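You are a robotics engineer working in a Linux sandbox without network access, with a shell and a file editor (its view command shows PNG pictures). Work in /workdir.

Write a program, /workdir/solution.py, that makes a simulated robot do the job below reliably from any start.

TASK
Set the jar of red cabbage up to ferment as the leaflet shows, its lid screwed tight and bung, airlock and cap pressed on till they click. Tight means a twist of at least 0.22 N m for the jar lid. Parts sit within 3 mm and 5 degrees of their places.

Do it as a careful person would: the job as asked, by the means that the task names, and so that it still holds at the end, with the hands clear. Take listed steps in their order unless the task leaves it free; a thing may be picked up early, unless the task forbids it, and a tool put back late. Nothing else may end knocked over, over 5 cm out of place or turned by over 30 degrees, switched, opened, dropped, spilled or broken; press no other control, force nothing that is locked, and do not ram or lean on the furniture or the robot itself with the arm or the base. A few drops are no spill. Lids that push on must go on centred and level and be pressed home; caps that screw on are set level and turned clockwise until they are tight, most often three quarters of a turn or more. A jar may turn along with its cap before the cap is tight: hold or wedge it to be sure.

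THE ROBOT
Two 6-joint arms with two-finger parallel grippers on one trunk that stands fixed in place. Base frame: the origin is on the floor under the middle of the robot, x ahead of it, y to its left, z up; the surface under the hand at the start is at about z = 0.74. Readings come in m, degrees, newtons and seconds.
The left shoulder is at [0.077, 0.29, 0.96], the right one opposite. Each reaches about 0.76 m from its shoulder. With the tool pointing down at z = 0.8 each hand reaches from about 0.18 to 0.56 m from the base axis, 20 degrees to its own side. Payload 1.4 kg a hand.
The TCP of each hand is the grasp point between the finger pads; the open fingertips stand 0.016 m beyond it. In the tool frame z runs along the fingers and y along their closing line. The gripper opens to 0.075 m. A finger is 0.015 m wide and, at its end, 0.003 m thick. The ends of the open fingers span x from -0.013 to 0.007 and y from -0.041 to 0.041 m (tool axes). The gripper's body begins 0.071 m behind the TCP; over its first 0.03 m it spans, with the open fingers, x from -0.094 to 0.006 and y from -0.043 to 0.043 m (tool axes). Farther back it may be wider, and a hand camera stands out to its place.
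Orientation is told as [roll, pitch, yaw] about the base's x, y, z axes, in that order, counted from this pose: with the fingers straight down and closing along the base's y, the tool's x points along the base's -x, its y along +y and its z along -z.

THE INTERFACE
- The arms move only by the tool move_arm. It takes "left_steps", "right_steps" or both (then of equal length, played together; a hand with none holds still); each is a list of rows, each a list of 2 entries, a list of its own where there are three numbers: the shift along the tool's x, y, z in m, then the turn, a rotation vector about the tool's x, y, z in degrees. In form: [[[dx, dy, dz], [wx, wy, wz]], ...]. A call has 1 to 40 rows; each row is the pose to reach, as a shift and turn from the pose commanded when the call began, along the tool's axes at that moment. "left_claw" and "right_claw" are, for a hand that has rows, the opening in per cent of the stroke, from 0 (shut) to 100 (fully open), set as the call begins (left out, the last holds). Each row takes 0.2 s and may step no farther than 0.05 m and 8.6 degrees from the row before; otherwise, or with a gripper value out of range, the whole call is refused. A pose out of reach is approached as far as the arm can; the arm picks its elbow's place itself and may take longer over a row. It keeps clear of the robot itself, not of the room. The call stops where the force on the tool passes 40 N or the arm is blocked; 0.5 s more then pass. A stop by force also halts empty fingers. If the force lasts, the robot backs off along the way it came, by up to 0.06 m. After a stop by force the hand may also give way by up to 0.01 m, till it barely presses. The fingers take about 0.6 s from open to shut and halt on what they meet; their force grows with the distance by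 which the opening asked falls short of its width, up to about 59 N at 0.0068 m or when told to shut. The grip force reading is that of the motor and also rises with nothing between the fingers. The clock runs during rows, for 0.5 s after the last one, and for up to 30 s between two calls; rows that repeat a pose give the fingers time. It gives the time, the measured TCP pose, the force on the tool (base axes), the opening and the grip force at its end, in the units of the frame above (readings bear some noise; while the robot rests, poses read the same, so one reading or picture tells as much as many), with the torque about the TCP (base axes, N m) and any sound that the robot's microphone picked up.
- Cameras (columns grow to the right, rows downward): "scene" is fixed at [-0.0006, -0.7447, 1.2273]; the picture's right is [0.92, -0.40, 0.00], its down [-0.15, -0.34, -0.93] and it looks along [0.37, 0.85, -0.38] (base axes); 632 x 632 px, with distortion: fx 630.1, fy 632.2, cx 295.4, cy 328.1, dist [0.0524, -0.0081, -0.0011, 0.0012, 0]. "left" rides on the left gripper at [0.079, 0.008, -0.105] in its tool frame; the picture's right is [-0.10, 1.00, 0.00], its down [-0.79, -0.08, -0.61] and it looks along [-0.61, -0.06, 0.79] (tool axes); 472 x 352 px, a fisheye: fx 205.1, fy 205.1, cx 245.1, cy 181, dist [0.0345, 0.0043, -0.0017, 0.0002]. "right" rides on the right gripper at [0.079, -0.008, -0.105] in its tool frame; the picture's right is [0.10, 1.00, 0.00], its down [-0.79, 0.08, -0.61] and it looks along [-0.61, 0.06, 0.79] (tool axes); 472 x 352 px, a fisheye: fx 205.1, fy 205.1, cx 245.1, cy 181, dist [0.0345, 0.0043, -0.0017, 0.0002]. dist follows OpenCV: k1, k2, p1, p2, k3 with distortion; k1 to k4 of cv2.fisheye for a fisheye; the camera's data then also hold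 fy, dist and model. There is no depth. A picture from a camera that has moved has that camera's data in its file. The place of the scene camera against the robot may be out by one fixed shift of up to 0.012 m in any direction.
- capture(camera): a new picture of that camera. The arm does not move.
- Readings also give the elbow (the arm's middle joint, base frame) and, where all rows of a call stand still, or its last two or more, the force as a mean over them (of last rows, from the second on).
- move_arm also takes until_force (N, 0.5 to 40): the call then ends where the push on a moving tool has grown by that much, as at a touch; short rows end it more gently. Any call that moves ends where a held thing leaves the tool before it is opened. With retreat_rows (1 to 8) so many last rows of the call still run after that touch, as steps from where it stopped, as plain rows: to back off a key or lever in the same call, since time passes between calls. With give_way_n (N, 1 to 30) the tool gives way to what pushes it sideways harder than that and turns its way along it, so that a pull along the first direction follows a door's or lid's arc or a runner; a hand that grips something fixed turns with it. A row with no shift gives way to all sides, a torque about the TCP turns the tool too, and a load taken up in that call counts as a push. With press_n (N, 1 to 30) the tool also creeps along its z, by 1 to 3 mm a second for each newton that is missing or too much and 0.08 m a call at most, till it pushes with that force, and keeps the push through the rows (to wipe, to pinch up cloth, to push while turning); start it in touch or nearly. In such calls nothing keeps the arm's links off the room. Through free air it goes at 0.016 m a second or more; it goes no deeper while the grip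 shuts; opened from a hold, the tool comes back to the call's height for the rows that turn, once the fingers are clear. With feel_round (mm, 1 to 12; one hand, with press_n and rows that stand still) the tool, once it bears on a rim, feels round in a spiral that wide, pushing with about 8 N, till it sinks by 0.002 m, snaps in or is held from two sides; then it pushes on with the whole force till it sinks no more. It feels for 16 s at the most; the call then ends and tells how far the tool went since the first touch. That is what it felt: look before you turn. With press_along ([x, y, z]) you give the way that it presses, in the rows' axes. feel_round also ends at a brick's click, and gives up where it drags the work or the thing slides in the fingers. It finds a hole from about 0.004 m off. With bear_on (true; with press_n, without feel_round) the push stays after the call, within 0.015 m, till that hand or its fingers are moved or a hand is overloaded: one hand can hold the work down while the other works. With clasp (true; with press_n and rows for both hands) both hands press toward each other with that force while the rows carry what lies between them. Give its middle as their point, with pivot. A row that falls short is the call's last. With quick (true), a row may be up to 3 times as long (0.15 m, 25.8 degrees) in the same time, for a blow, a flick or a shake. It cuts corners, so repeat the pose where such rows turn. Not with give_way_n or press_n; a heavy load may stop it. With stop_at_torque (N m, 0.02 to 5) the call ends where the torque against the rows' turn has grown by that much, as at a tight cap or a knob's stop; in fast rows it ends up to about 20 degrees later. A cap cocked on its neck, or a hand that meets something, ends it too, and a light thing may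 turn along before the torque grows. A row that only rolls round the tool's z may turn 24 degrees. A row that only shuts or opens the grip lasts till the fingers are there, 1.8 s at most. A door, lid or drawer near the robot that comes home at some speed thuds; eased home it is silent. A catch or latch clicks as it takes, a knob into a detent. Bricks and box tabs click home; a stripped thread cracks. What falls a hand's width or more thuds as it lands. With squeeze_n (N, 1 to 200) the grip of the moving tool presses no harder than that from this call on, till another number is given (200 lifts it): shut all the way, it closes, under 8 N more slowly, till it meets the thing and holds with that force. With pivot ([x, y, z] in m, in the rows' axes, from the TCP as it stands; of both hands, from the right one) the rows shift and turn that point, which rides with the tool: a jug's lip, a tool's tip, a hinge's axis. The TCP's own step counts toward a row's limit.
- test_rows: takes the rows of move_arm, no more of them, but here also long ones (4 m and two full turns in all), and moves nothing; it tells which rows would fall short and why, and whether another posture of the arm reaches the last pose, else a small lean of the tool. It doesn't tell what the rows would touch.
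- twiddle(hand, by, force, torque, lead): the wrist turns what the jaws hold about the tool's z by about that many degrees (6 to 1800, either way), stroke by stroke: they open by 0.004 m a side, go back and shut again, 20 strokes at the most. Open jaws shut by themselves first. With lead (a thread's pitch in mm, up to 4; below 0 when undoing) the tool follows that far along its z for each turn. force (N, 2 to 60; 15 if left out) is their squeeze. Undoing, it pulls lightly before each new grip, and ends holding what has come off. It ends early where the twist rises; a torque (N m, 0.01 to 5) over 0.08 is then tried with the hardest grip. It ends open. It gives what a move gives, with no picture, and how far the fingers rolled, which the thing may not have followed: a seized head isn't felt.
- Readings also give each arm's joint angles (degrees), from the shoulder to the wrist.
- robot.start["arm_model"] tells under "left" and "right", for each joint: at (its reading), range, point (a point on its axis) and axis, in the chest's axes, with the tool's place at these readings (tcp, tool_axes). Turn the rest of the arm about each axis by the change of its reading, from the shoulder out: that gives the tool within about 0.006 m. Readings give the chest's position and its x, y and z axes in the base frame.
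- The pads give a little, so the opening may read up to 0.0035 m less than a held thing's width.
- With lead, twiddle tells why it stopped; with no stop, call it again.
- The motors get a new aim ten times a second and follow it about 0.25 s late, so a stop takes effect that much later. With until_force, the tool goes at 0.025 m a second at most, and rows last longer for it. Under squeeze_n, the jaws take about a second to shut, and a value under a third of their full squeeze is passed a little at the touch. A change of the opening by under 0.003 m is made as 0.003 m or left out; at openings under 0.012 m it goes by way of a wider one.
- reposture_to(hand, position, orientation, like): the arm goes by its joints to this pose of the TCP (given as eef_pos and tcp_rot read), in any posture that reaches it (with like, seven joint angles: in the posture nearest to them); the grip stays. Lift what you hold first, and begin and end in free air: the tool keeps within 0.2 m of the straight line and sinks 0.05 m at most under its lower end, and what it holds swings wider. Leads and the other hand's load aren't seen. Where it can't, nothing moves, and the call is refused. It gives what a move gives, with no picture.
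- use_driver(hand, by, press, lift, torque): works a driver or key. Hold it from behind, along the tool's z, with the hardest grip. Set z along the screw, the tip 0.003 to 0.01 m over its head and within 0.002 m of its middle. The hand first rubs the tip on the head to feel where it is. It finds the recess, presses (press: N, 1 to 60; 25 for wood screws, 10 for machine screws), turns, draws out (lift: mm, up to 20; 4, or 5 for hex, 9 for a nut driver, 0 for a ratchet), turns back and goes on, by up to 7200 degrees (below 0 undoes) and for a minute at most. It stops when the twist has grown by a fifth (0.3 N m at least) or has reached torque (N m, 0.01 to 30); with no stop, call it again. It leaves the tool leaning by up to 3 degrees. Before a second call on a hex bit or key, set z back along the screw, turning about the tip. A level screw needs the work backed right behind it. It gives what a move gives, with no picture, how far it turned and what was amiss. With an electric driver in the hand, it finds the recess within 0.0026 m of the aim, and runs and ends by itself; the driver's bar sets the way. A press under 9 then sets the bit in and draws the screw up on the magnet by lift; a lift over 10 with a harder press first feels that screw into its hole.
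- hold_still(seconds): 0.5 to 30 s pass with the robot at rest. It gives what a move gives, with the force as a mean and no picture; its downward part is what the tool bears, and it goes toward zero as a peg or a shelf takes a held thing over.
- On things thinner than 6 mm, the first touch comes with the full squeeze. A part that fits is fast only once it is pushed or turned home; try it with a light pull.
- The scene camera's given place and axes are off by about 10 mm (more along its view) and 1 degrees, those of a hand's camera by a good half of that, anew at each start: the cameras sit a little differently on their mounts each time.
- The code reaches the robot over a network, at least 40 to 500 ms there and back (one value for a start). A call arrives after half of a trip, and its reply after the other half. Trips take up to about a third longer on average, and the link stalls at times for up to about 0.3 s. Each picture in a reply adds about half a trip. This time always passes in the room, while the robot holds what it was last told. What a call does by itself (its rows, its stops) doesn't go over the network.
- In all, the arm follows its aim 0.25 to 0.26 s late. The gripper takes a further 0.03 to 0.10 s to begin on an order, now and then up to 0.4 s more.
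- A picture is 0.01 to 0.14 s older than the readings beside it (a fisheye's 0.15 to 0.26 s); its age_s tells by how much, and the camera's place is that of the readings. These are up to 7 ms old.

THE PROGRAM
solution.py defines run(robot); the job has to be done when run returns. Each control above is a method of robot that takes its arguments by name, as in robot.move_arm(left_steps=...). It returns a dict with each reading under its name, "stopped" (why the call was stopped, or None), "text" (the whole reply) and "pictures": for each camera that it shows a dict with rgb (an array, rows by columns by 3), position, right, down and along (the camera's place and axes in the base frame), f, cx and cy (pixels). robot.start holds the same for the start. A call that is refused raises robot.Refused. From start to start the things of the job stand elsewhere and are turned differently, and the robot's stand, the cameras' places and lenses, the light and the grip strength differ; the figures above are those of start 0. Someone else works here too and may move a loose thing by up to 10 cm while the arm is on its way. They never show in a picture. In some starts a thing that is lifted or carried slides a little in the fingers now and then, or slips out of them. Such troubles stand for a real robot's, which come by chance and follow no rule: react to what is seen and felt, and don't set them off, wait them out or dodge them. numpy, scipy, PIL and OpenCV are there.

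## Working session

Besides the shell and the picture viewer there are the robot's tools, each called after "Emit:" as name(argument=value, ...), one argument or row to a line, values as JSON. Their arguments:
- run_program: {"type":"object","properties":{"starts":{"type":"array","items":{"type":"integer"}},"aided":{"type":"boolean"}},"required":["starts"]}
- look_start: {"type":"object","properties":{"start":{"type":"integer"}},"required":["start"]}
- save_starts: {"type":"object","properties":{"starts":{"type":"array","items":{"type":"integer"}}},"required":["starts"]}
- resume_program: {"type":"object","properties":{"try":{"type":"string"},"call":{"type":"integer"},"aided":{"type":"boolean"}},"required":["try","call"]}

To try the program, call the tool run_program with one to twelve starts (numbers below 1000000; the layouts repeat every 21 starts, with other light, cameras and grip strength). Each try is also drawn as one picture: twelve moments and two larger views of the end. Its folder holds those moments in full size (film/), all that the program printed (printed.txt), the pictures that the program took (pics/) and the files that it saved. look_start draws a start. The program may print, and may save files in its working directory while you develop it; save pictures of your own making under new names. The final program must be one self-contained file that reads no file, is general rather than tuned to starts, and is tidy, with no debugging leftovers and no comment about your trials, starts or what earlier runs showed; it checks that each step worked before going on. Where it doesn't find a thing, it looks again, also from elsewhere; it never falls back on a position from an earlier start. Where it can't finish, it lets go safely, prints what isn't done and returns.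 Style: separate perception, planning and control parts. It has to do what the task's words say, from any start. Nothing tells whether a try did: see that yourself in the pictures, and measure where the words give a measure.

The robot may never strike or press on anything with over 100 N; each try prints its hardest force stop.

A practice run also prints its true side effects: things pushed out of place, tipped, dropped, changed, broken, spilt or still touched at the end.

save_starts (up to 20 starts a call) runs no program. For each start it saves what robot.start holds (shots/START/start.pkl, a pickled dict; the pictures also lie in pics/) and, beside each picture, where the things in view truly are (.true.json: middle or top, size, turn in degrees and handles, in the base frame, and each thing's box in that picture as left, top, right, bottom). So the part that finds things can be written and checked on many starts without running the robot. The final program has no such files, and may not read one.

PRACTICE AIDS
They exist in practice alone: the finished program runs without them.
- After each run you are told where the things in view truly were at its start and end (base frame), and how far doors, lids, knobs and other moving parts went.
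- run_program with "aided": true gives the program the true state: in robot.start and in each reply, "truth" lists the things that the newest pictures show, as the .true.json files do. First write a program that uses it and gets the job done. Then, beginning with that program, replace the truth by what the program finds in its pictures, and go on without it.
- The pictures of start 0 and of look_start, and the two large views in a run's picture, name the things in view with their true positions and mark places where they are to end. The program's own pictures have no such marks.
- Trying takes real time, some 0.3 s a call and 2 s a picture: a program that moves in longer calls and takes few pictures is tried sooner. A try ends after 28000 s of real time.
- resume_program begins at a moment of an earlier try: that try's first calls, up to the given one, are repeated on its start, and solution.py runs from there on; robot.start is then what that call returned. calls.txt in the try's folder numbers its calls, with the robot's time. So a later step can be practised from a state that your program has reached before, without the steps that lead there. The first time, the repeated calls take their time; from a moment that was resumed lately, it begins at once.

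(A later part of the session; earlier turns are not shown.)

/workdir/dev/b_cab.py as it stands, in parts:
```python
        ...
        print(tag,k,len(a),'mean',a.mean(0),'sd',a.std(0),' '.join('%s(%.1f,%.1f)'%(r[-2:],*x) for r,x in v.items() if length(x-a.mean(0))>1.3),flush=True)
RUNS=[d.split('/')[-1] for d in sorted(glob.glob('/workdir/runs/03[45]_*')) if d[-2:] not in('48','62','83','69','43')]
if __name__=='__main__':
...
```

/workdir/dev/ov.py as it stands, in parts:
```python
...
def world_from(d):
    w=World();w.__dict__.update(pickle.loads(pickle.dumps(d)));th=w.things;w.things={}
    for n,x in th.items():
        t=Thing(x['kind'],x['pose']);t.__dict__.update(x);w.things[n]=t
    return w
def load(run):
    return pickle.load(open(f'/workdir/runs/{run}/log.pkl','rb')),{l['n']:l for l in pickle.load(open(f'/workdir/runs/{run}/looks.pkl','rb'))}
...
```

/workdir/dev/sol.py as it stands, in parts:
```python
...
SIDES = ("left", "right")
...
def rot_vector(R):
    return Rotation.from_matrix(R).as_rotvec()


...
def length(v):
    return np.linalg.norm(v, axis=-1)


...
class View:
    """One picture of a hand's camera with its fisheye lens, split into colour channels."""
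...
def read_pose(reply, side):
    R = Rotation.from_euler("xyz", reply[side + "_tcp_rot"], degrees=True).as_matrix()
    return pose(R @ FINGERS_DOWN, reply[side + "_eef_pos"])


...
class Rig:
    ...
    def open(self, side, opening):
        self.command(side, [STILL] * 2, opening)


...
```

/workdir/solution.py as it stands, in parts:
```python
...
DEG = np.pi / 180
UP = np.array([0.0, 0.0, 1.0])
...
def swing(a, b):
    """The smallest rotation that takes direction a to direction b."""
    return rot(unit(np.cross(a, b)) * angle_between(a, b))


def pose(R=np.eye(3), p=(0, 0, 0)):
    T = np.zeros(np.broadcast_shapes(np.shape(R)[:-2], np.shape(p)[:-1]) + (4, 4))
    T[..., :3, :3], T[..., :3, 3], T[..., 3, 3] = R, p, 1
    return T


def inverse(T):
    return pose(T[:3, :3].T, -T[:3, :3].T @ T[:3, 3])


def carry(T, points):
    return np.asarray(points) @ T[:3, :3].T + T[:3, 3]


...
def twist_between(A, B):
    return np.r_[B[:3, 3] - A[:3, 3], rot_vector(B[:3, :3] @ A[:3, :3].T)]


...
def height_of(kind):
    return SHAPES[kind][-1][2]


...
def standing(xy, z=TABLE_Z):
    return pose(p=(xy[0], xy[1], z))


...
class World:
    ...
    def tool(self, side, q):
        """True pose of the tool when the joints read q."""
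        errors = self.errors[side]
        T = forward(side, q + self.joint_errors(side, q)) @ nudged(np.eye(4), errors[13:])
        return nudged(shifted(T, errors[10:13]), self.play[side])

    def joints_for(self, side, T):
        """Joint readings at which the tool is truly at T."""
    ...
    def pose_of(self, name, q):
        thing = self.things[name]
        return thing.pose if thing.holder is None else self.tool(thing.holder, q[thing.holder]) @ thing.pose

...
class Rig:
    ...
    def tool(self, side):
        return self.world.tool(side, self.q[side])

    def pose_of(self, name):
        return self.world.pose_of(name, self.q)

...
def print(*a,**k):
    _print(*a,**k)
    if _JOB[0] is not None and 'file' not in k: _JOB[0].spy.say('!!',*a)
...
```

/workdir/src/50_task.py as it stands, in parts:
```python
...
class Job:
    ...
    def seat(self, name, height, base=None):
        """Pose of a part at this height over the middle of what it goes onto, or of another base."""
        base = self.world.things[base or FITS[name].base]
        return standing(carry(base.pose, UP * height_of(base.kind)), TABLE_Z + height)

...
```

```bash
cd /workdir; cat src/30_planning.py
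```

```text
# =============================================================================
# Planning: clearances, grasps and paths
# =============================================================================

# Spheres in the tool (x, y, z, radius) that cover a finger, with y counted from its pad, and the hand.
FINGER_SPHERES = MM * np.array([
    (4, 1.5, 13, 3), (-3, 1.5, 13, 3), (3, 2.5, 3, 4), (-12, 2, 3, 4), (2, 4, -10, 5), (-10, 3, -10, 5),
    (-22, 2, -10, 5), (0, 7, -24, 8), (-15, 5, -24, 8), (-32, 3, -24, 8), (-3, 11, -40, 13),
    (-22, 8, -40, 12), (-42, 7, -38, 12), (-60, 7, -42, 12), (-80, 3, -48, 11), (-4, 13, -54, 16),
    (-30, 12, -55, 16), (-55, 11, -57, 15), (-80, 9, -59, 15)])
HAND_SPHERES = MM * np.array(
    [(x, y, -76, 22) for x in (-10, -44, -78) for y in (-28, 0, 28)]
    + [(-44, 0, z, 38) for z in (-105, -140, -175)]
    + [(88, -8, -117, 25), (88, 8, -117, 25), (55, 0, -125, 15), (20, 0, -125, 15)])
LINK_RADII = MM * np.array([50, 50, 55, 55, 50, 50, 50, 50, 45, 45])

BEAM = (np.array([-0.10, -0.485, 0.83]), np.array([0.16, 0.485, 0.90]))
NECK_RADIUS, JAR_HEIGHT = 0.043, 0.15
WIDE_BERTH, NARROW_BERTH = 0.02, 0.008

# The point of the tool that is put on a thing's axis, and the end of the shut fingers.
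GRASP_POINT, FINGERTIP = np.array([0.001, 0.0, 0.008]), np.array([0.001, 0.0, 0.016])

# How a thing is gripped: height of the grasp, width there, squeeze (N).
Grip = namedtuple("Grip", "height width squeeze")
GRIPS = {
    "grid": Grip(0.036, 0.011, 25), "weight": Grip(0.0135, 0.054, 30),
    "lid": Grip(0.029, 0.046, 40), "bung": Grip(0.0275, 0.028, 25),
    "airlock": Grip(0.055, 0.034, 25), "float": Grip(0.035, 0.022, 15),
    "cap": Grip(0.0135, 0.042, 20),
}
RELEASE_PLAY, KNOB_OPENING = 0.003, 0.062

# How a thing is tugged. Some are pinched: at a height on the axis, where they have a width.
PINCHES = {"bung": (0.024, 0.028), "airlock": (0.009, 0.008), "float": (0.028, 0.022), "cap": (0.011, 0.042)}
# On others the shut fingers bear down, with a corner in the hole or their flat side on the stem:
# how far their end then lies beyond the axis, and how far the hand is best rolled.
HOOKS = {"weight": (0.003, 55 * DEG), "lid": (0.003, 55 * DEG), "grid": (0.012, 90 * DEG)}
HOOK_GAP = 0.005

HEADINGS = np.arange(-180, 180, 10) * DEG
TILTS = np.arange(-140, 141, 5) * DEG
ROLLS = np.array([0, -10, 10, -18, 18, -24, 24, -28, 28, -32, 32]) * DEG
TILT_STRAINS = 0.25 * np.minimum(np.abs(TILTS), 1.2) ** 2
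RELAY_STRAIN, RELAY_COST = 1.4, 0.6

Pick = namedtuple("Pick", "side hand relay")
Tug = namedtuple("Tug", "side hand opening twist")
Stroke = namedtuple("Stroke", "side tilt first last")


def open_width(kind, T):
    return GRIPS[kind].width + 2 * (0.005 if is_lying(T) else 0.008)


def hand_on(kind, heading, tilt):
    """Pose of the tool, in a thing's own axes, that grips it with this heading and tilt."""
    R = hand_rotation(heading, tilt)
    return pose(R, UP * GRIPS[kind].height - R @ GRASP_POINT)


def robot_spheres(world, side, q, opening, load=np.zeros((0, 4))):
    """Centres and radii of spheres that cover an arm, its hand and what that holds."""
    finger = FINGER_SPHERES + [0, opening / 2, 0, 0]
    spheres = np.vstack([finger, finger * [1, -1, 1, 1], HAND_SPHERES, load])
    tool = world.tool(side, q)
    hand = spheres[:, :3] @ np.swapaxes(tool[..., :3, :3], -1, -2) + tool[..., None, :3, 3]
    _, points, axes = arm_chain(side, q + world.joint_errors(side, q))
    _, shoulder, elbow, wrist, palm, _ = np.moveaxis(points + world.errors[side][10:13], -2, 0)
    links = ([shoulder + share * (elbow - shoulder) for share in (0.5, 0.75, 1)]
             + [elbow + share * (wrist - elbow) for share in (0.25, 0.5, 0.75, 1)]
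             + [(wrist + palm) / 2, palm, palm + 0.062 * axes[..., 4, :]])
    return np.concatenate([hand, np.stack(links, -2)], -2), np.r_[spheres[:, 3], LINK_RADII]


def load_spheres(kind, T):
    """Small spheres on the rims of a thing at pose T."""
    points = np.vstack([rim_points(radius, z, 10)[0] for radius, bottom, top in SHAPES[kind] for z in (bottom, top)])
    return np.c_[carry(T, points), np.full(len(points), 1 * MM)]


def ring_distance(points, inner, outer, bottom, top):
    radius = np.hypot(points[..., 0], points[..., 1])
    across = np.maximum(inner - radius, radius - outer)
    along = np.maximum(bottom - points[..., 2], points[..., 2] - top)
    return np.hypot(np.maximum(across, 0), np.maximum(along, 0)) + np.minimum(np.maximum(across, along), 0)


def solid_rings(kind):
    if kind == "jar":
        return [(NECK_RADIUS, radius_of("jar"), 0.0, JAR_HEIGHT), (-1, NECK_RADIUS, 0.0, height_of("cabbage"))]
    if kind == "stand":
        return [(-1, 0.042, 0.0, height_of("stand"))]
    return [(-1, radius, bottom, top) for radius, bottom, top in SHAPES[kind]]


class Room:
    """What one arm has to keep clear of. moved gives things other poses; None takes them away."""

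    def __init__(self, world, side, opening, q=None, moved=None, laden=True):
        self.world, self.side, self.opening, self.margin = world, side, opening, 0.0
        poses = {name: thing.pose for name, thing in world.things.items() if thing.holder is None}
        poses.update(moved or {})
        self.solids = [(inverse(T), solid_rings(world.things[name].kind))
                       for name, T in poses.items() if T is not None]
        self.load = np.vstack([np.zeros((0, 4))] + [load_spheres(thing.kind, thing.pose)
                              for thing in world.things.values() if laden and thing.holder == side])
        other = other_side(side)
        self.other_arm = robot_spheres(world, other, PARKED[other] if q is None else q[other], STROKE)

    def solid_gaps(self, points):
        """The distance of each point from the nearest thing that stands on the table."""
        gaps = [np.full(points.shape[:-1], 1.0)]
        for back, rings in self.solids:
            local = carry(back, points)
            gaps += [ring_distance(local, *ring) for ring in rings]
        if self.world.leaflet is not None:
            x, y, z = np.moveaxis(carry(inverse(self.world.leaflet), points), -1, 0)
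            gaps.append(np.max([(LEAFLET_LEAN * z - x) / np.hypot(1, LEAFLET_LEAN), x - 0.2,
                                np.abs(y) - LEAFLET_WIDTH / 2, z - LEAFLET_HEIGHT], 0) - 0.012)
        return np.min(gaps, 0)

    def clearance(self, q):
        """The least gap between the arm and the room for each row of joint readings."""
        centres, radii = robot_spheres(self.world, self.side, np.atleast_2d(q), self.opening, self.load)
        gaps = [centres[..., 2] - TABLE_Z, length(centres - np.clip(centres, *BEAM)), self.solid_gaps(centres)]
        gaps += [ring_distance(centres - base, -1, 0.06, -0.07, 0.03) for base in ARM_BASE.values()]
        gap = (np.min(gaps, 0) - radii).min(-1)
        others, other_radii = self.other_arm
        near = length(centres - others.mean(0)).min(-1) < 0.45
        apart = length(centres[near][:, ::2, None] - others[::2]) - radii[::2, None] - other_radii[::2]
        gap[near] = np.minimum(gap[near], apart.min((1, 2), initial=1) - 0.03)
        return gap - self.margin

    def strain(self, T, lifts=(0.0,)):
        """How awkward each tool pose is, also when raised by each lift; infinite if it can't be had."""
        flat = T.reshape(-1, 4, 4)
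        cost = np.zeros(len(flat))
        for lift in lifts:
            rows = np.flatnonzero(np.isfinite(cost))
            q = self.world.joints_for(self.side, shifted(flat[rows], lift * UP))
            slack, gap = joint_room(q), np.zeros(len(rows))
            if (slack > 0).any():
                gap[slack > 0] = self.clearance(q[slack > 0])
            slack, spare = np.maximum(slack, 0) / DEG, np.maximum(gap, 0) / MM
            each = (np.exp(-slack / 5) + 1.5 * np.exp(-slack / 1.5) + np.exp(-spare / 2)
                    + 0.15 * q[:, 4] ** 2 + 0.04 * q[:, 5] ** 2)
            cost[rows] = np.where(gap > 0, np.maximum(cost[rows], each), np.inf)
        return cost.reshape(T.shape[:-2])


def grasp_options(kind, T):
    """Tool poses that grip a thing at T, one row for each of the TILTS.

    One that is upside down is taken near its middle. A lying one may also be taken from somewhat aside,
    with less depth to stay clear of the table.
    """
    if not is_lying(T):
        lower = 0 if is_upright(T) else GRIPS[kind].height - 0.6 * height_of(kind)
        return T @ shifted(hand_on(kind, HEADINGS, TILTS[:, None]), -lower * UP)
    rolls = np.r_[ROLLS, ROLLS]
    headings = heading_of(T[2, :2]) + rolls + np.repeat([0, np.pi], len(ROLLS))
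    short = max(0.014 - radius_of(kind), 0) + 0.007 * np.abs(rolls)
    return T @ hand_on(kind, headings, TILTS[:, None]) @ pose(p=np.outer(-short, UP))


def pick_lift(kind, T):
    """How far over its grasp the hand stops to look at a thing."""
    return 0.035 + (height_of(kind) - GRIPS[kind].height if is_upright(T) else radius_of(kind))


def pick_strains(world, side, name, T):
    """For each of the TILTS, the easiest way to pick a thing from T or put it there, and its strain."""
    kind = world.things[name].kind
    options = grasp_options(kind, T)
    lift = pick_lift(kind, T)
    room = Room(world, side, open_width(kind, T), moved={name: T}, laden=False)
    strain = room.strain(options, (0, lift / 3, lift)) + 4 * options[..., 2, 1] ** 2
    able = np.isfinite(strain)
    centres, radii = robot_spheres(world, side, world.joints_for(side, options[able]), room.opening)
    gaps = Room(world, side, room.opening, moved={name: None}).solid_gaps(centres) - radii
    strain[able] += np.exp(-gaps.min(-1) / (7 * MM))
    best = strain.argmin(1)
    return options[np.arange(len(best)), best], strain.min(1)


def place_strains(world, side, name, seat, lifts):
    """For each of the TILTS, the strain of bringing a thing to its seat with the best heading."""
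    kind = world.things[name].kind
    room = Room(world, side, GRIPS[kind].width + 2 * RELEASE_PLAY, moved={name: None}, laden=False)
    return room.strain(grasp_options(kind, seat), lifts).min(1) + TILT_STRAINS


def plan_pick(world, name, seat, lifts, handicaps):
    """How to pick a thing up so that it can go to its seat, if need be by way of a place on the table.

    handicaps holds an added strain for each arm that has proved awkward for this.
    """
    here = world.things[name].pose
    picks = {side: pick_strains(world, side, name, here) for side in SIDES}
    places = {side: place_strains(world, side, name, seat, lifts) + handicaps[side] for side in SIDES}
    best, plan = np.inf, None
    for side, (hands, strain) in picks.items():
        total = strain + places[side] + handicaps[side]
        if total.min() < best:
            best, plan = total.min(), Pick(side, hands[total.argmin()], None)
    if best < RELAY_STRAIN or not any(np.isfinite(strain).any() for _, strain in picks.values()):
        return plan
    for spot in relay_spots(world, name, here):
        there = {side: pick_strains(world, side, name, spot)[1] for side in SIDES}
        onward = min((there[side] + places[side]).min() for side in SIDES)
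        for side, (hands, strain) in picks.items():
            first = strain + there[side] + TILT_STRAINS + handicaps[side]
            if 0.3 * first.min() + onward + RELAY_COST < best:
                best, plan = 0.3 * first.min() + onward + RELAY_COST, Pick(side, hands[first.argmin()], spot)
    return plan


def footprint(kind):
    return 0.07 if kind == "jar" else 0.05 if kind == "stand" else np.hypot(radius_of(kind), height_of(kind) / 2)


def elbow_room(world, name, places):
    """The gap that a thing would leave to its nearest neighbour at each place."""
    gaps = [length(places - middle_of(thing.kind, thing.pose)[:2]) - footprint(thing.kind)
            for other, thing in world.things.items() if other != name and thing.holder is None]
    return np.min(gaps, 0) - footprint(world.things[name].kind)


def free_places(world, name):
    """Places where a thing can be put down for a while, the roomiest first.

    Only what lies between the things as they first stood is sure to be table top.
    """
    cells = np.dstack([MAP_X, MAP_Y])
    inside = -(cells @ world.table_borders[:, :2].T + world.table_borders[:, 2]).max(-1)
    room = np.minimum(inside + 0.015, elbow_room(world, name, cells))
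    room[(MAP_X < 0.24) | (MAP_X > 0.56) | (np.abs(MAP_Y) > 0.4)] = 0
    places = []
    while len(places) < 10 and room.max() > 0.015:
        places.append(cells[np.unravel_index(room.argmax(), room.shape)])
        room[length(cells - places[-1]) < 0.07] = 0
    return places


def relay_spots(world, name, T):
    """Poses at free places for a thing that now rests at T. One that is upside down is let fall onto its side."""
    turns, lean = ((-0.7, 0, 0.7), 0.0) if is_lying(T) else ((-2, 2, np.pi), -20 * DEG)
    for place in free_places(world, name):
        if is_upright(T):
            yield standing(place)
        else:
            for base, turn in product(ARM_BASE.values(), turns):
                yield lying(world.things[name].kind, place, heading_of(place - base[:2]) + turn, lean)


def tug_holds(world, side, name):
    """Tool poses that hook a thing or pinch it, not always squarely; their opening and strains."""
    kind, T = world.things[name].kind, world.things[name].pose
    away = outward(side, T)
    turns = (-45, -30, -18, -10, 0, 10, 18, 30, 45)
    turn, tilt, roll = (values.ravel() * DEG for values in np.meshgrid(turns, range(15, 76, 2), range(-110, 111, 10)))
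    R = hand_rotation(heading_of(away) + turn, tilt) @ rot_z(roll)
    if kind in PINCHES:
        height, width = PINCHES[kind]
        hands, opening = pose(R, carry(T, UP * height) - R @ GRASP_POINT), width + 0.032
        strain = 3 * (R[:, :, 1] @ T[:3, 2]) ** 2
    else:
        beyond, best_roll = HOOKS[kind]
        hands, opening = pose(R, T[:3, 3] + (height_of(kind) + HOOK_GAP) * UP + beyond * away - R @ FINGERTIP), 0.0
        strain = tilt ** 2 + (np.abs(roll) - best_roll) ** 2
    strain += Room(world, side, opening).strain(hands, (0, 0.015, 0.04))
    easiest = [index for index in strain.argsort()[:100] if np.isfinite(strain[index])]
    return hands[easiest], opening, strain[easiest]


def plan_tug(world, name):
    """How the fingertips can pull a thing over the table, and turn a lying one, so that it is easier to grip."""
    thing = world.things[name]
    body = load_spheres(thing.kind, thing.pose)[:, :3]
    best, plan = np.inf, None
    for side in SIDES:
        hands, opening, strain = tug_holds(world, side, name)
        room = Room(world, side, opening, moved={name: None})
        least_gap = min(room.solid_gaps(body).min() - 3 * MM, 0.008)
        directions = rot_z(np.arange(-75, 76, 25) * DEG) @ -outward(side, thing.pose) if len(hands) else ()
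        turns = (-0.7, 0, 0.7) if is_lying(thing.pose) else (0,)
        for direction, distance, turn in product(directions, (0.03, 0.06, 0.09), turns):
            twist = np.r_[distance * direction, turn * UP]
            paths = np.array([nudged(hands, share * twist) for share in (0.25, 0.5, 0.75, 1)])
            strains = strain + room.strain(paths).max(0)
            hand, moves = hands[strains.argmin()], paths[:, strains.argmin()] @ inverse(hands[strains.argmin()])
            if np.isfinite(strains.min()) and all(room.solid_gaps(carry(T, body)).min() > least_gap for T in moves):
                end = moves[-1] @ thing.pose
                grip = min(pick_strains(world, arm, name, end)[1].min() for arm in SIDES)
                cost = strains.min() + min(grip, 5) + 15 * min(length(end[:3, 3] - ARM_BASE[arm]) for arm in SIDES)
                if cost < best:
                    best, plan = cost, Tug(side, hand, opening, twist)
    return plan


def plan_place(room, in_hand, seat, lifts):
    """The easiest tool pose that puts a held thing on its seat, turned any way about its axis."""
    spins = np.arange(-180, 180, 2 if is_lying(seat) else 5) * DEG
    options = seat @ pose(rot_z(spins)) @ inverse(in_hand)
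    strain = room.strain(options, lifts) + 3 * np.abs(options[:, 2, 1])
    return options[strain.argmin()] if np.isfinite(strain.min()) else None


def plan_press(world, name):
    """The arm and the tool pose that grip a fitted part as steeply as can be, to press on it hard."""
    options = [(strain + 3 * tilt ** 2, side, hand) for side in SIDES
               for tilt, hand, strain in zip(TILTS, *pick_strains(world, side, name, world.things[name].pose))]
    cost, side, hand = min(options, key=lambda option: option[0])
    return Pick(side, hand, None) if np.isfinite(cost) else None


def plan_stroke(world, lid):
    """A long, easy clockwise stroke on the knob of the lid at this pose, from a first to a last heading."""
    best, plan = 0.0, None
    tilts = np.arange(0, 66, 5) * DEG
    for side in SIDES:
        headings = heading_of(outward(side, lid)) + np.arange(-90, 91, 5) * DEG
        room = Room(world, side, KNOB_OPENING, moved={"lid": lid})
        for tilt, row in zip(tilts, room.strain(lid @ hand_on("lid", headings, tilts[:, None]), (0, 0.016))):
            for count in range(4, 26):
                worst = np.lib.stride_tricks.sliding_window_view(row, count + 1).max(1)
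                merit = count / (1 + worst.min() + tilt ** 2) ** 2
                if merit > best:
                    best, plan = merit, Stroke(side, tilt, headings[worst.argmin() + count], headings[worst.argmin()])
    return plan


def plan_view(room, point, across, below):
    """A tool pose from which the hand's camera sees a point from close by, at right angles to across.

    The picture is also to show the jar's near side, down to so far below the point.
    """
    distance, heading, dip, bearing = np.meshgrid((0.17, 0.21, 0.26, 0.32, 0.4), HEADINGS,
                                                  np.array([5, 20, 35]) * DEG, np.array([10, 22, 34]) * DEG)
    sight = hand_rotation(heading, np.pi / 2 - dip)[..., 2]
    R = hand_rotation(heading, np.pi / 2 - dip - bearing)
    options = pose(R, point - distance[..., None] * sight - R @ room.world.mounts[room.side][:3, 3])
    lowest_dip = np.arctan2(distance * np.sin(dip) + below, distance * np.cos(dip) - radius_of("jar"))
    room.margin = 0.03
    cost = (room.strain(options) + 6 * distance + 2 * (dip - 20 * DEG) ** 2 + 2 * np.cos(heading - across) ** 2
            + (lowest_dip - dip - bearing > 6 * DEG))
    return options.reshape(-1, 4, 4)[cost.argmin()] if np.isfinite(cost.min()) else None


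def plan_close_view(world, point, heading):
    """The arm and the tool pose that show a point on the table from close by, looking about along a heading."""
    turn, dip, bearing = np.meshgrid(np.arange(-40, 41, 10) * DEG, np.array([25, 35, 45, 55]) * DEG,
                                     np.array([0, 10, 20]) * DEG)
    sight = hand_rotation(heading + turn, np.pi / 2 - dip)[..., 2]
    R = hand_rotation(heading + turn, np.pi / 2 - dip - bearing)
    best, plan = np.inf, None
    for side in (side for side in SIDES if world.held_by(side) is None):
        room = Room(world, side, STROKE)
        room.margin = 0.012
        options = pose(R, point - 0.17 * sight - R @ world.mounts[side][:3, 3])
        lines = point - sight[..., None, :] * np.arange(0.05, 0.17, 0.02)[:, None]
        hidden = room.solid_gaps(lines).min(-1) < 0.01
        cost = room.strain(options) + 4 * turn ** 2 + 2 * dip ** 2 + np.where(hidden, np.inf, 0)
        if cost.min() < best:
            best, plan = cost.min(), (side, options.reshape(-1, 4, 4)[cost.argmin()])
    return plan


def joint_line(start, goal, step):
    count = max(1, int(np.ceil(np.abs(goal - start).max() / step)))
    return start + np.outer(np.arange(1, count + 1) / count, goal - start)


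def plan_path(room, start, goal, berth):
    """Corners of a path in joint space, the goal included, that gives the room a berth; None if none is found."""
    ends = np.array([start, goal])
    end_gaps, end_tools = room.clearance(ends), room.world.tool(room.side, ends)

    def is_clear(a, b):
        q = joint_line(a, b, 1.5 * DEG)
        away = length(forward(room.side, q)[:, None, :3, 3] - forward(room.side, ends)[:, :3, 3])
        needed = np.minimum((end_gaps - 2 * MM + 0.15 * away).min(1), berth)
        return np.all(room.clearance(q) > needed)

    if is_clear(start, goal):
        return [goal]
    random = np.random.default_rng(0)
    raised = [room.world.joints_for(room.side, shifted(end_tools, UP * lift)) for lift in (0.03, 0.06, 0.12, 0.2)]
    for count, scatter in ((150, 0.15), (400, 0.4)):
        between = start + random.uniform(-0.1, 1.1, (count, 1)) * (goal - start)
        nodes = np.vstack(raised + [between + random.normal(0, scatter, (count, 6))])
        nodes = nodes[joint_room(nodes) > 0]
        nodes = np.vstack([ends, nodes[room.clearance(nodes) > berth]])
        costs = length((nodes[:, None] - nodes) * [1.5, 1.5, 1.2, 0.8, 0.6, 0.3]) + 0.1
        checked = set()
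        for _ in range(300):
            previous = dijkstra(costs, indices=1, return_predecessors=True)[1]
            if previous[0] < 0:
                break
            route = [0]
            while route[-1] != 1:
                route.append(previous[route[-1]])
            for a, b in set(zip(route, route[1:])) - checked:
                checked.add((a, b))
                if not is_clear(nodes[a], nodes[b]):
                    costs[a, b] = costs[b, a] = 0
            if all(costs[a, b] for a, b in zip(route, route[1:])):
                return list(nodes[route[1:]])
    return None
```

```bash
cd /workdir; cat > /tmp/q.py <<'E'
import sys;sys.path.insert(0,'/workdir/dev')
from ov import *
log,looks=load('035_start76')
for n in (486,493,498,501,504,509,548,553,557,560):
    l=looks[n];w=world_from(l['after']);q=l['q']
    t=w.things['float'];now=w.pose_of('float',q)
    b=w.things['airlock'];seat=standing(carry(b.pose,UP*height_of('airlock')),now[2,3])
    hand=pose(swing(now[:3,2],seat[:3,2])@now[:3,:3],seat[:3,3])@inverse(t.pose)
    q2=w.joints_for('right',hand)
    print(n,'off',(now[:3,3]-seat[:3,3])*1000,'q',q['right']/DEG,'dq',(q2-q['right'])/DEG,'roundtrip',twist_between(w.tool('right',q2),hand)*1000,'play',w.play['right']*1000)
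E
python3 /tmp/q.py; grep -n "AIMS =" /tmp/src_034/50_task.py; ls runs/035_start76; grep -n "^AIMS" -A1 solution.py
```

```text
486 off [-1.33 -3.71  0.  ] q [ 65.5   31.71  64.08  75.18 -40.79 101.66] dq [-0.09  0.98 -1.76  0.59  0.42  0.03] roundtrip [ 0.  0.  0.  0. -0. -0.] play [-0.02  0.14  0.02 -1.46 -4.47  2.07]
493 off [-0.14 -2.37  0.  ] q [ 65.19  31.26  68.76  70.48 -40.09 102.24] dq [ 0.23  0.3  -0.23 -0.25 -0.38 -0.23] roundtrip [ 0.  0.  0.  0. -0. -0.] play [ 0.13  0.23 -0.05 -2.24 -3.01  0.71]
498 off [-0.03 -3.51  0.  ] q [ 65.36  30.95  69.81  69.69 -40.47 102.22] dq [ 0.14  0.43 -0.7  -0.07  0.14 -0.22] roundtrip [ 0.  0.  0.  0. -0.  0.] play [ 0.6  -0.25 -0.26 -4.5  -2.99 -0.24]
501 off [ 0.12 -3.15  0.  ] q [ 65.4   30.72  69.84  69.56 -40.47 102.2 ] dq [ 0.14  0.47 -0.79  0.12  0.16 -0.21] roundtrip [ 0.  0.  0.  0. -0.  0.] play [ 0.72 -0.22 -0.18 -5.31 -2.65  0.09]
504 off [-0.37 -2.95  0.  ] q [ 65.34  30.39  70.16  69.17 -40.15 102.22] dq [ 0.17  0.74 -1.07  0.41 -0.17 -0.19] roundtrip [ 0.  0.  0.  0. -0.  0.] play [ 0.36 -0.17 -0.27 -4.   -1.79  0.69]
509 off [-0.3  -2.67  0.  ] q [ 65.34  30.39  70.2   69.09 -40.14 102.21] dq [ 0.14  0.59 -0.86  0.26 -0.1  -0.16] roundtrip [ 0.  0.  0.  0. -0.  0.] play [ 0.34  0.02 -0.12 -4.46 -1.54  1.09]
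548 off [ 0.61 -4.16  0.  ] q [ 65.2   29.7   77.32  61.92 -40.05 102.34] dq [ 0.19  0.88 -1.58  0.88  0.34 -0.33] roundtrip [ 0.  0.  0.  0. -0.  0.] play [ 0.64 -0.37 -0.05 -2.84 -3.86 -2.32]
553 off [-0.58 -3.49  0.  ] q [ 65.46  29.97  76.88  62.38 -40.1  101.82] dq [-0.    0.79 -1.45  0.66  0.4  -0.09] roundtrip [ 0.  0.  0.  0. -0.  0.] play [ 0.9  -0.81 -0.14 -4.15 -3.7  -3.05]
557 off [-1.03 -2.93  0.  ] q [ 65.37  29.99  76.58  62.66 -39.59 101.7 ] dq [ 0.07  0.85 -1.29  0.57 -0.09 -0.07] roundtrip [ 0.  0.  0.  0. -0.  0.] play [ 0.75 -0.52 -0.12 -3.3  -4.28 -3.25]
560 off [-1.03 -2.91  0.  ] q [ 65.37  30.02  76.53  62.67 -39.58 101.7 ] dq [ 0.06  0.84 -1.28  0.56 -0.07 -0.06] roundtrip [ 0.  0.  0.  0. -0.  0.] play [ 0.68 -0.54 -0.16 -3.6  -3.94 -2.84]
30:AIMS = MM * np.array([(0, 0), (-1.8, 0), (-0.9, 1.7), (-0.9, -1.7), (1.5, 0), (-3.3, 0), (0.8, 2), (0.8, -2)])
calls.txt
events.pkl
film
film.png
log.pkl
looks.pkl
pics
printed.txt
solution.py
state_airlock.pkl
state_bung.pkl
state_cap.pkl
state_float.pkl
state_grid.pkl
state_lid.pkl
state_survey.pkl
state_weight1.pkl
state_weight2.pkl
trace.txt
1693:AIMS = MM * np.array([(-0.7, 0), (-2, 0), (-1.2, 1.7), (-1.2, -1.7), (1, 0), (-3.5, 0), (0.5, 2), (0.5, -2)])
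1694-ATTEMPTS = 7
```

```bash
cd /workdir; cat > /tmp/q.py <<'E'
import sys;sys.path.insert(0,'/workdir/dev')
from ov import *
import glob
for run in sorted(glob.glob('/workdir/runs/035_*'))+sorted(glob.glob('/workdir/runs/034_*')):
    log=pickle.load(open(run+'/log.pkl','rb'));st=log[0][2]
    gm={s:inverse(read_pose(st,s))@View(st['pictures'][s]).given_pose for s in SIDES}
    last=st;D={s:[] for s in SIDES}
    for n,(nm,kw,r) in enumerate(log[1:],1):
        if nm!='capture': last=r;continue
        c=kw['camera'];T=View(r['pictures'][c]).given_pose@inverse(gm[c])
        d=inverse(read_pose(last,c))@T
        D[c].append(np.r_[d[:3,3]*1000,rot_vector(d[:3,:3])/DEG])
    print(run[-11:],*['%s med %s sd %s'%(s[0],np.median(D[s],0),np.std(D[s],0)[:3]) for s in SIDES])
E
python3 /tmp/q.py
```

```text
035_start64 l med [-0.4  -0.17  0.18  0.03  0.01  0.05] sd [0.29 0.16 0.3 ] r med [-1.02  0.77 -0.13  0.06 -0.04 -0.02] sd [0.41 0.34 0.24]
035_start65 l med [-0.56  0.29  0.48 -0.05 -0.03  0.05] sd [0.25 0.23 0.35] r med [-1.54  0.1   0.52 -0.1  -0.04  0.03] sd [0.46 0.2  0.34]
035_start67 l med [-0.71  0.31  0.5   0.03  0.05  0.07] sd [0.27 0.2  0.24] r med [-0.75 -0.32  0.27  0.08  0.05  0.03] sd [0.56 0.26 0.44]
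035_start68 l med [-0.54  0.02  0.35  0.01 -0.04 -0.03] sd [0.24 0.19 0.27] r med [ 0.9  -0.59  0.42  0.1   0.01 -0.03] sd [0.37 0.53 0.25]
035_start69 l med [-0.83  0.03  0.1  -0.06 -0.03 -0.03] sd [0.31 0.17 0.22] r med [-0.37  0.67 -1.11  0.   -0.02 -0.05] sd [0.55 0.55 0.57]
035_start73 l med [-0.75  0.28  0.37  0.03  0.   -0.05] sd [0.23 0.2  0.25] r med [ 0.43 -0.58  0.98  0.06  0.   -0.03] sd [0.37 0.45 0.29]
035_start75 l med [-0.71  0.09  0.32  0.07  0.01  0.  ] sd [0.41 0.16 0.24] r med [ 1.32 -1.6   0.61  0.06  0.08 -0.04] sd [0.54 0.52 0.21]
035_start76 l med [-0.87 -0.31  0.28 -0.02 -0.01  0.02] sd [0.45 0.24 0.17] r med [ 0.77  0.34 -0.38  0.02  0.01 -0.03] sd [0.61 1.06 0.39]
035_start78 l med [-0.4   0.06  0.08  0.04 -0.01 -0.01] sd [0.45 0.21 0.23] r med [ 1.2  -1.89  0.7   0.11  0.02 -0.02] sd [0.47 0.57 0.14]
035_start80 l med [-0.05  0.05  0.1   0.02  0.05  0.  ] sd [0.44 0.27 0.24] r med [-1.31  0.12  0.03  0.01 -0.15  0.05] sd [0.39 0.23 0.17]
035_start82 l med [-0.25 -0.03  0.22  0.04  0.    0.02] sd [0.39 0.18 0.17] r med [-0.79  0.24  0.26  0.04  0.01 -0.06] sd [0.3  0.21 0.22]
035_start83 l med [-0.59  0.14 -0.17 -0.07  0.    0.  ] sd [0.29 0.18 0.2 ] r med [ 0.86 -0.58  0.38 -0.    0.06 -0.04] sd [0.52 0.52 0.17]
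034_start43 l med [-0.14  0.09  0.21  0.03 -0.01 -0.05] sd [0.2  0.17 0.21] r med [-0.7   0.19  0.08  0.06 -0.05 -0.01] sd [0.47 0.49 0.46]
034_start44 l med [-0.5   0.04  0.69  0.07  0.07  0.06] sd [0.22 0.19 0.38] r med [-0.96 -0.48  0.74  0.07 -0.11  0.1 ] sd [0.51 0.24 0.27]
034_start46 l med [-0.52  0.01  0.18  0.13 -0.02  0.04] sd [0.27 0.18 0.22] r med [-0.6   0.31 -0.53  0.06 -0.11  0.04] sd [0.34 0.54 0.32]
034_start47 l med [-0.66  0.04  0.32  0.   -0.05  0.02] sd [0.26 0.14 0.24] r med [-0.86  1.2  -0.35  0.02  0.04  0.01] sd [0.43 0.63 0.41]
034_start48 l med [-0.68 -0.13  0.21 -0.02 -0.   -0.06] sd [0.38 0.17 0.31] r med [-0.45  1.04 -0.74  0.03 -0.02  0.  ] sd [0.23 0.75 0.26]
034_start52 l med [-0.28  0.21  0.31  0.03 -0.02  0.01] sd [0.31 0.18 0.21] r med [-0.81  0.46 -0.09  0.03  0.03  0.02] sd [0.54 0.55 0.42]
034_start54 l med [-0.42  0.03  0.27  0.04  0.04 -0.01] sd [0.27 0.19 0.18] r med [ 0.79 -0.31 -0.03  0.04 -0.04 -0.01] sd [0.41 0.27 0.34]
034_start57 l med [-0.6   0.08  0.27  0.   -0.03 -0.02] sd [0.23 0.15 0.19] r med [-1.25  1.48 -0.33  0.07  0.01 -0.01] sd [0.37 0.65 0.16]
034_start58 l med [-0.75 -0.11  0.17  0.1   0.03  0.06] sd [0.26 0.2  0.24] r med [ 1.8  -0.51 -0.53  0.16 -0.06  0.04] sd [0.47 0.29 0.45]
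034_start60 l med [-0.15  0.11  0.19 -0.03  0.02  0.04] sd [0.41 0.25 0.18] r med [ 0.48 -1.26  0.41  0.02  0.06 -0.06] sd [0.31 0.35 0.19]
034_start61 l med [-0.57 -0.18  0.26  0.03 -0.01 -0.02] sd [0.33 0.16 0.18] r med [-0.74  0.87 -0.24 -0.03 -0.01 -0.06] sd [0.3  0.49 0.25]
034_start62 l med [-0.24 -0.16 -0.06 -0.07  0.05 -0.03] sd [0.3  0.22 0.2 ] r med [ 0.08  0.46 -0.36 -0.08  0.02  0.05] sd [0.43 0.63 0.39]
```

```bash
cd /workdir; cat > /tmp/q.py <<'E'
import sys;sys.path.insert(0,'/workdir/dev')
from ov import *
import glob
for run in sorted(glob.glob('/workdir/runs/035_*')):
    log=pickle.load(open(run+'/log.pkl','rb'));st=log[0][2]
    last=st;D={s:[] for s in SIDES}
    for n,(nm,kw,r) in enumerate(log[1:],1):
        if nm!='capture': last=r;continue
        c=kw['camera'];D[c].append((read_pose(last,c),View(r['pictures'][c]).given_pose))
    for s in SIDES:
        T=np.array([d[0] for d in D[s]]);C=np.array([d[1] for d in D[s]])
        A=np.concatenate([T[:,:3,:3],np.tile(np.eye(3),(len(T),1,1))],2).reshape(-1,6);b=(C[:,:3,3]-T[:,:3,3]).ravel()
        x=np.linalg.lstsq(A,b,rcond=None)[0];res=(b-A@x).reshape(-1,3)*1000
        x0=np.linalg.lstsq(A[:,:3],b,rcond=None)[0];res0=(b-A[:,:3]@x0).reshape(-1,3)*1000
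        r0=(View(st['pictures'][s]).given_pose[:3,3]-read_pose(st,s)[:3,3]-read_pose(st,s)[:3,:3]@x[:3]-x[3:])*1000
        print(run[-11:],s[0],len(T),'mount',x[:3]*1000,'world',x[3:]*1000,'res',res.std(0),'res0',res0.std(0),'start',r0)
E
python3 /tmp/q.py
```

```text
035_start64 l 83 mount [  79.28    7.81 -104.83] world [0.19 0.19 0.8 ] res [0.14 0.15 0.17] res0 [0.27 0.23 0.17] start [-0.1   0.01 -0.04]
035_start64 r 56 mount [  79.29   -7.72 -104.68] world [-1.21  0.34  0.04] res [0.16 0.16 0.16] res0 [0.29 0.42 0.2 ] start [ 0.14 -0.03  0.14]
035_start65 l 117 mount [  79.19    7.81 -104.83] world [0.35 0.11 1.13] res [0.18 0.19 0.17] res0 [0.3  0.29 0.21] start [ 0.14 -0.16 -0.07]
035_start65 r 76 mount [  79.3    -7.71 -104.61] world [-0.99  1.27  0.07] res [0.14 0.12 0.17] res0 [0.48 0.19 0.24] start [-0.02  0.23  0.16]
035_start67 l 99 mount [  79.18    7.78 -104.76] world [0.29 0.04 0.98] res [0.15 0.14 0.23] res0 [0.22 0.21 0.25] start [-0.2  -0.34 -0.09]
035_start67 r 88 mount [  79.12   -7.78 -104.81] world [-0.47  1.34 -0.17] res [0.16 0.13 0.18] res0 [0.58 0.27 0.2 ] start [-0.12 -0.06 -0.02]
035_start68 l 94 mount [  79.25    7.83 -104.7 ] world [-0.12 -0.37  0.93] res [0.18 0.18 0.17] res0 [0.27 0.24 0.18] start [0.25 0.04 0.19]
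035_start68 r 72 mount [  79.18   -7.71 -104.86] world [ 1.19 -0.04 -0.12] res [0.14 0.16 0.18] res0 [0.28 0.41 0.3 ] start [ 0.02 -0.48 -0.07]
035_start69 l 105 mount [  79.23    7.81 -104.75] world [-0.08  0.34  1.18] res [0.15 0.17 0.18] res0 [0.22 0.29 0.18] start [ 0.18 -0.18 -0.2 ]
035_start69 r 120 mount [  79.24   -7.81 -104.81] world [-1.63 -0.23 -0.08] res [0.14 0.17 0.15] res0 [0.29 0.48 0.59] start [ 0.14 -0.1  -0.22]
035_start73 l 77 mount [  79.27    7.81 -104.83] world [ 0.1  -0.32  0.81] res [0.17 0.15 0.14] res0 [0.29 0.21 0.15] start [-0.1 -0.1 -0.1]
035_start73 r 102 mount [  79.21   -7.73 -104.72] world [ 0.99  0.34 -0.02] res [0.14 0.18 0.19] res0 [0.27 0.37 0.32] start [ 0.09 -0.08  0.43]
035_start75 l 108 mount [  79.21    7.82 -104.78] world [-0.04 -0.41  1.12] res [0.15 0.17 0.16] res0 [0.34 0.26 0.19] start [-0.   -0.22  0.1 ]
035_start75 r 78 mount [  79.29   -7.79 -104.85] world [ 1.63  0.31 -0.1 ] res [0.22 0.12 0.17] res0 [0.4  0.42 0.4 ] start [ 0.08 -0.19 -0.13]
035_start76 l 138 mount [  79.2     7.79 -104.78] world [-0.32  0.05  1.12] res [0.16 0.21 0.2 ] res0 [0.33 0.32 0.23] start [-0.05  0.11  0.19]
035_start76 r 128 mount [  79.21   -7.76 -104.79] world [-0.17 -1.63 -0.09] res [0.17 0.15 0.15] res0 [0.49 0.58 0.39] start [-0.04  0.34  0.09]
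035_start78 l 94 mount [  79.24    7.74 -104.73] world [-0.02 -0.4   1.17] res [0.14 0.15 0.18] res0 [0.33 0.21 0.24] start [ 0.09 -0.01 -0.04]
035_start78 r 54 mount [  79.21   -7.8  -104.91] world [ 1.61  0.46 -0.2 ] res [0.15 0.14 0.13] res0 [0.39 0.5  0.26] start [-0.11 -0.18  0.14]
035_start80 l 95 mount [  79.23    7.74 -104.81] world [0.21 0.22 0.78] res [0.14 0.17 0.17] res0 [0.25 0.31 0.23] start [ 0.13 -0.08 -0.21]
035_start80 r 53 mount [  79.26   -7.79 -104.78] world [-0.94  0.61 -0.05] res [0.11 0.15 0.16] res0 [0.36 0.19 0.17] start [ 0.    0.27 -0.01]
035_start82 l 89 mount [  79.21    7.73 -104.89] world [0.27 0.14 0.69] res [0.16 0.15 0.17] res0 [0.27 0.24 0.21] start [-0.03 -0.09  0.01]
035_start82 r 49 mount [  79.03   -7.76 -104.96] world [-0.81  0.79 -0.28] res [0.15 0.15 0.18] res0 [0.32 0.18 0.2 ] start [-0.07  0.02 -0.01]
035_start83 l 92 mount [  79.17    7.78 -104.87] world [-0.21 -0.24  0.73] res [0.14 0.16 0.16] res0 [0.23 0.24 0.18] start [-0.21 -0.07 -0.22]
035_start83 r 75 mount [  79.29   -7.76 -104.79] world [ 1.13 -0.44 -0.06] res [0.13 0.12 0.12] res0 [0.34 0.46 0.18] start [0.03 0.03 0.1 ]
```

```bash
cd /workdir; cat > /tmp/q.py <<'E'
import sys;sys.path.insert(0,'/workdir/dev')
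from ov import *
import glob
allr=[]
for run in sorted(glob.glob('/workdir/runs/03[45]_*')):
    log=pickle.load(open(run+'/log.pkl','rb'));st=log[0][2]
    last=st;D={s:[] for s in SIDES};lk=None
    for n,(nm,kw,r) in enumerate(log[1:],1):
        if nm!='capture': last=r;lk=kw;continue
        c=kw['camera'];D[c].append((read_pose(last,c),View(r['pictures'][c]).given_pose,n,c+'_steps' in lk,len(lk.get(c+'_steps',[]))))
    for s in SIDES:
        T=np.array([d[0] for d in D[s]]);C=np.array([d[1] for d in D[s]])
        A=np.concatenate([T[:,:3,:3],np.tile(np.eye(3),(len(T),1,1))],2).reshape(-1,6);b=(C[:,:3,3]-T[:,:3,3]).ravel()
        x=np.linalg.lstsq(A,b,rcond=None)[0];res=(b-A@x).reshape(-1,3)*1000
        Rm=Rotation.from_matrix(np.swapaxes(T[:,:3,:3],1,2)@C[:,:3,:3]);rr=(Rm*Rm.mean().inv()).as_rotvec()/DEG
        for d,a,b_ in zip(D[s],res,rr): allr.append((length(a),length(b_),run[-11:],s,d[2],d[3],d[4],a))
L=np.array([a[0] for a in allr]);Rr=np.array([a[1] for a in allr]);mv=np.array([a[5] for a in allr])
print(len(L),np.percentile(L,[50,90,99,100]),np.percentile(Rr,[50,90,99,100]))
print('just moved',np.percentile(L[mv],[50,90,99,100]),'other',np.percentile(L[~mv],[50,90,99,100]))
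for a in sorted(allr,key=lambda a:-a[0])[:15]: print(a)
E
python3 /tmp/q.py
```

```text
4032 [0.25 0.41 0.59 1.21] [0.05 0.09 0.14 0.22]
just moved [0.25 0.42 0.6  1.21] other [0.23 0.39 0.55 0.81]
(np.float64(1.214642671620951), np.float64(0.11608181295916335), '034_start46', 'right', 351, True, 4, array([-0.1 ,  0.22, -1.19]))
(np.float64(1.1623597885618908), np.float64(0.06213291854067997), '035_start67', 'left', 177, True, 3, array([-0.09,  0.06,  1.16]))
(np.float64(1.1185580180387402), np.float64(0.09572148495211483), '034_start47', 'right', 347, True, 6, array([-0.31,  0.17,  1.06]))
(np.float64(1.0608157670329312), np.float64(0.12126704667033063), '035_start69', 'left', 40, True, 3, array([-0.28,  0.09, -1.02]))
(np.float64(1.0535955315322185), np.float64(0.0876337379634141), '034_start46', 'left', 71, True, 7, array([ 0.42, -0.29,  0.92]))
(np.float64(0.9277769355646773), np.float64(0.13626365970381174), '035_start67', 'left', 71, True, 3, array([ 0.02, -0.67,  0.64]))
(np.float64(0.8800819515471473), np.float64(0.10860678456667242), '035_start68', 'right', 326, True, 4, array([ 0.43, -0.52, -0.57]))
(np.float64(0.8322738765855736), np.float64(0.0861468455462129), '034_start47', 'left', 493, True, 6, array([-0.42,  0.35,  0.62]))
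(np.float64(0.8197385058020407), np.float64(0.0751373746602492), '035_start76', 'left', 452, True, 21, array([ 0.62,  0.51, -0.15]))
(np.float64(0.8116078072688966), np.float64(0.03502774109625563), '034_start47', 'left', 481, False, 0, array([ 0.39, -0.21,  0.68]))
(np.float64(0.7454046020692037), np.float64(0.11944231002409322), '034_start47', 'right', 315, True, 4, array([0.61, 0.01, 0.43]))
(np.float64(0.6806576359580598), np.float64(0.08044519862630403), '035_start75', 'left', 157, False, 0, array([ 0.09, -0.64,  0.21]))
(np.float64(0.679230339253688), np.float64(0.08081253286257818), '034_start58', 'left', 79, True, 3, array([-0.1 , -0.65,  0.17]))
(np.float64(0.6647402473277461), np.float64(0.06459132139511047), '034_start60', 'left', 63, True, 7, array([-0.12, -0.24,  0.61]))
(np.float64(0.6527987066325671), np.float64(0.060517139377530074), '034_start43', 'left', 490, True, 6, array([-0.46,  0.02,  0.46]))
```

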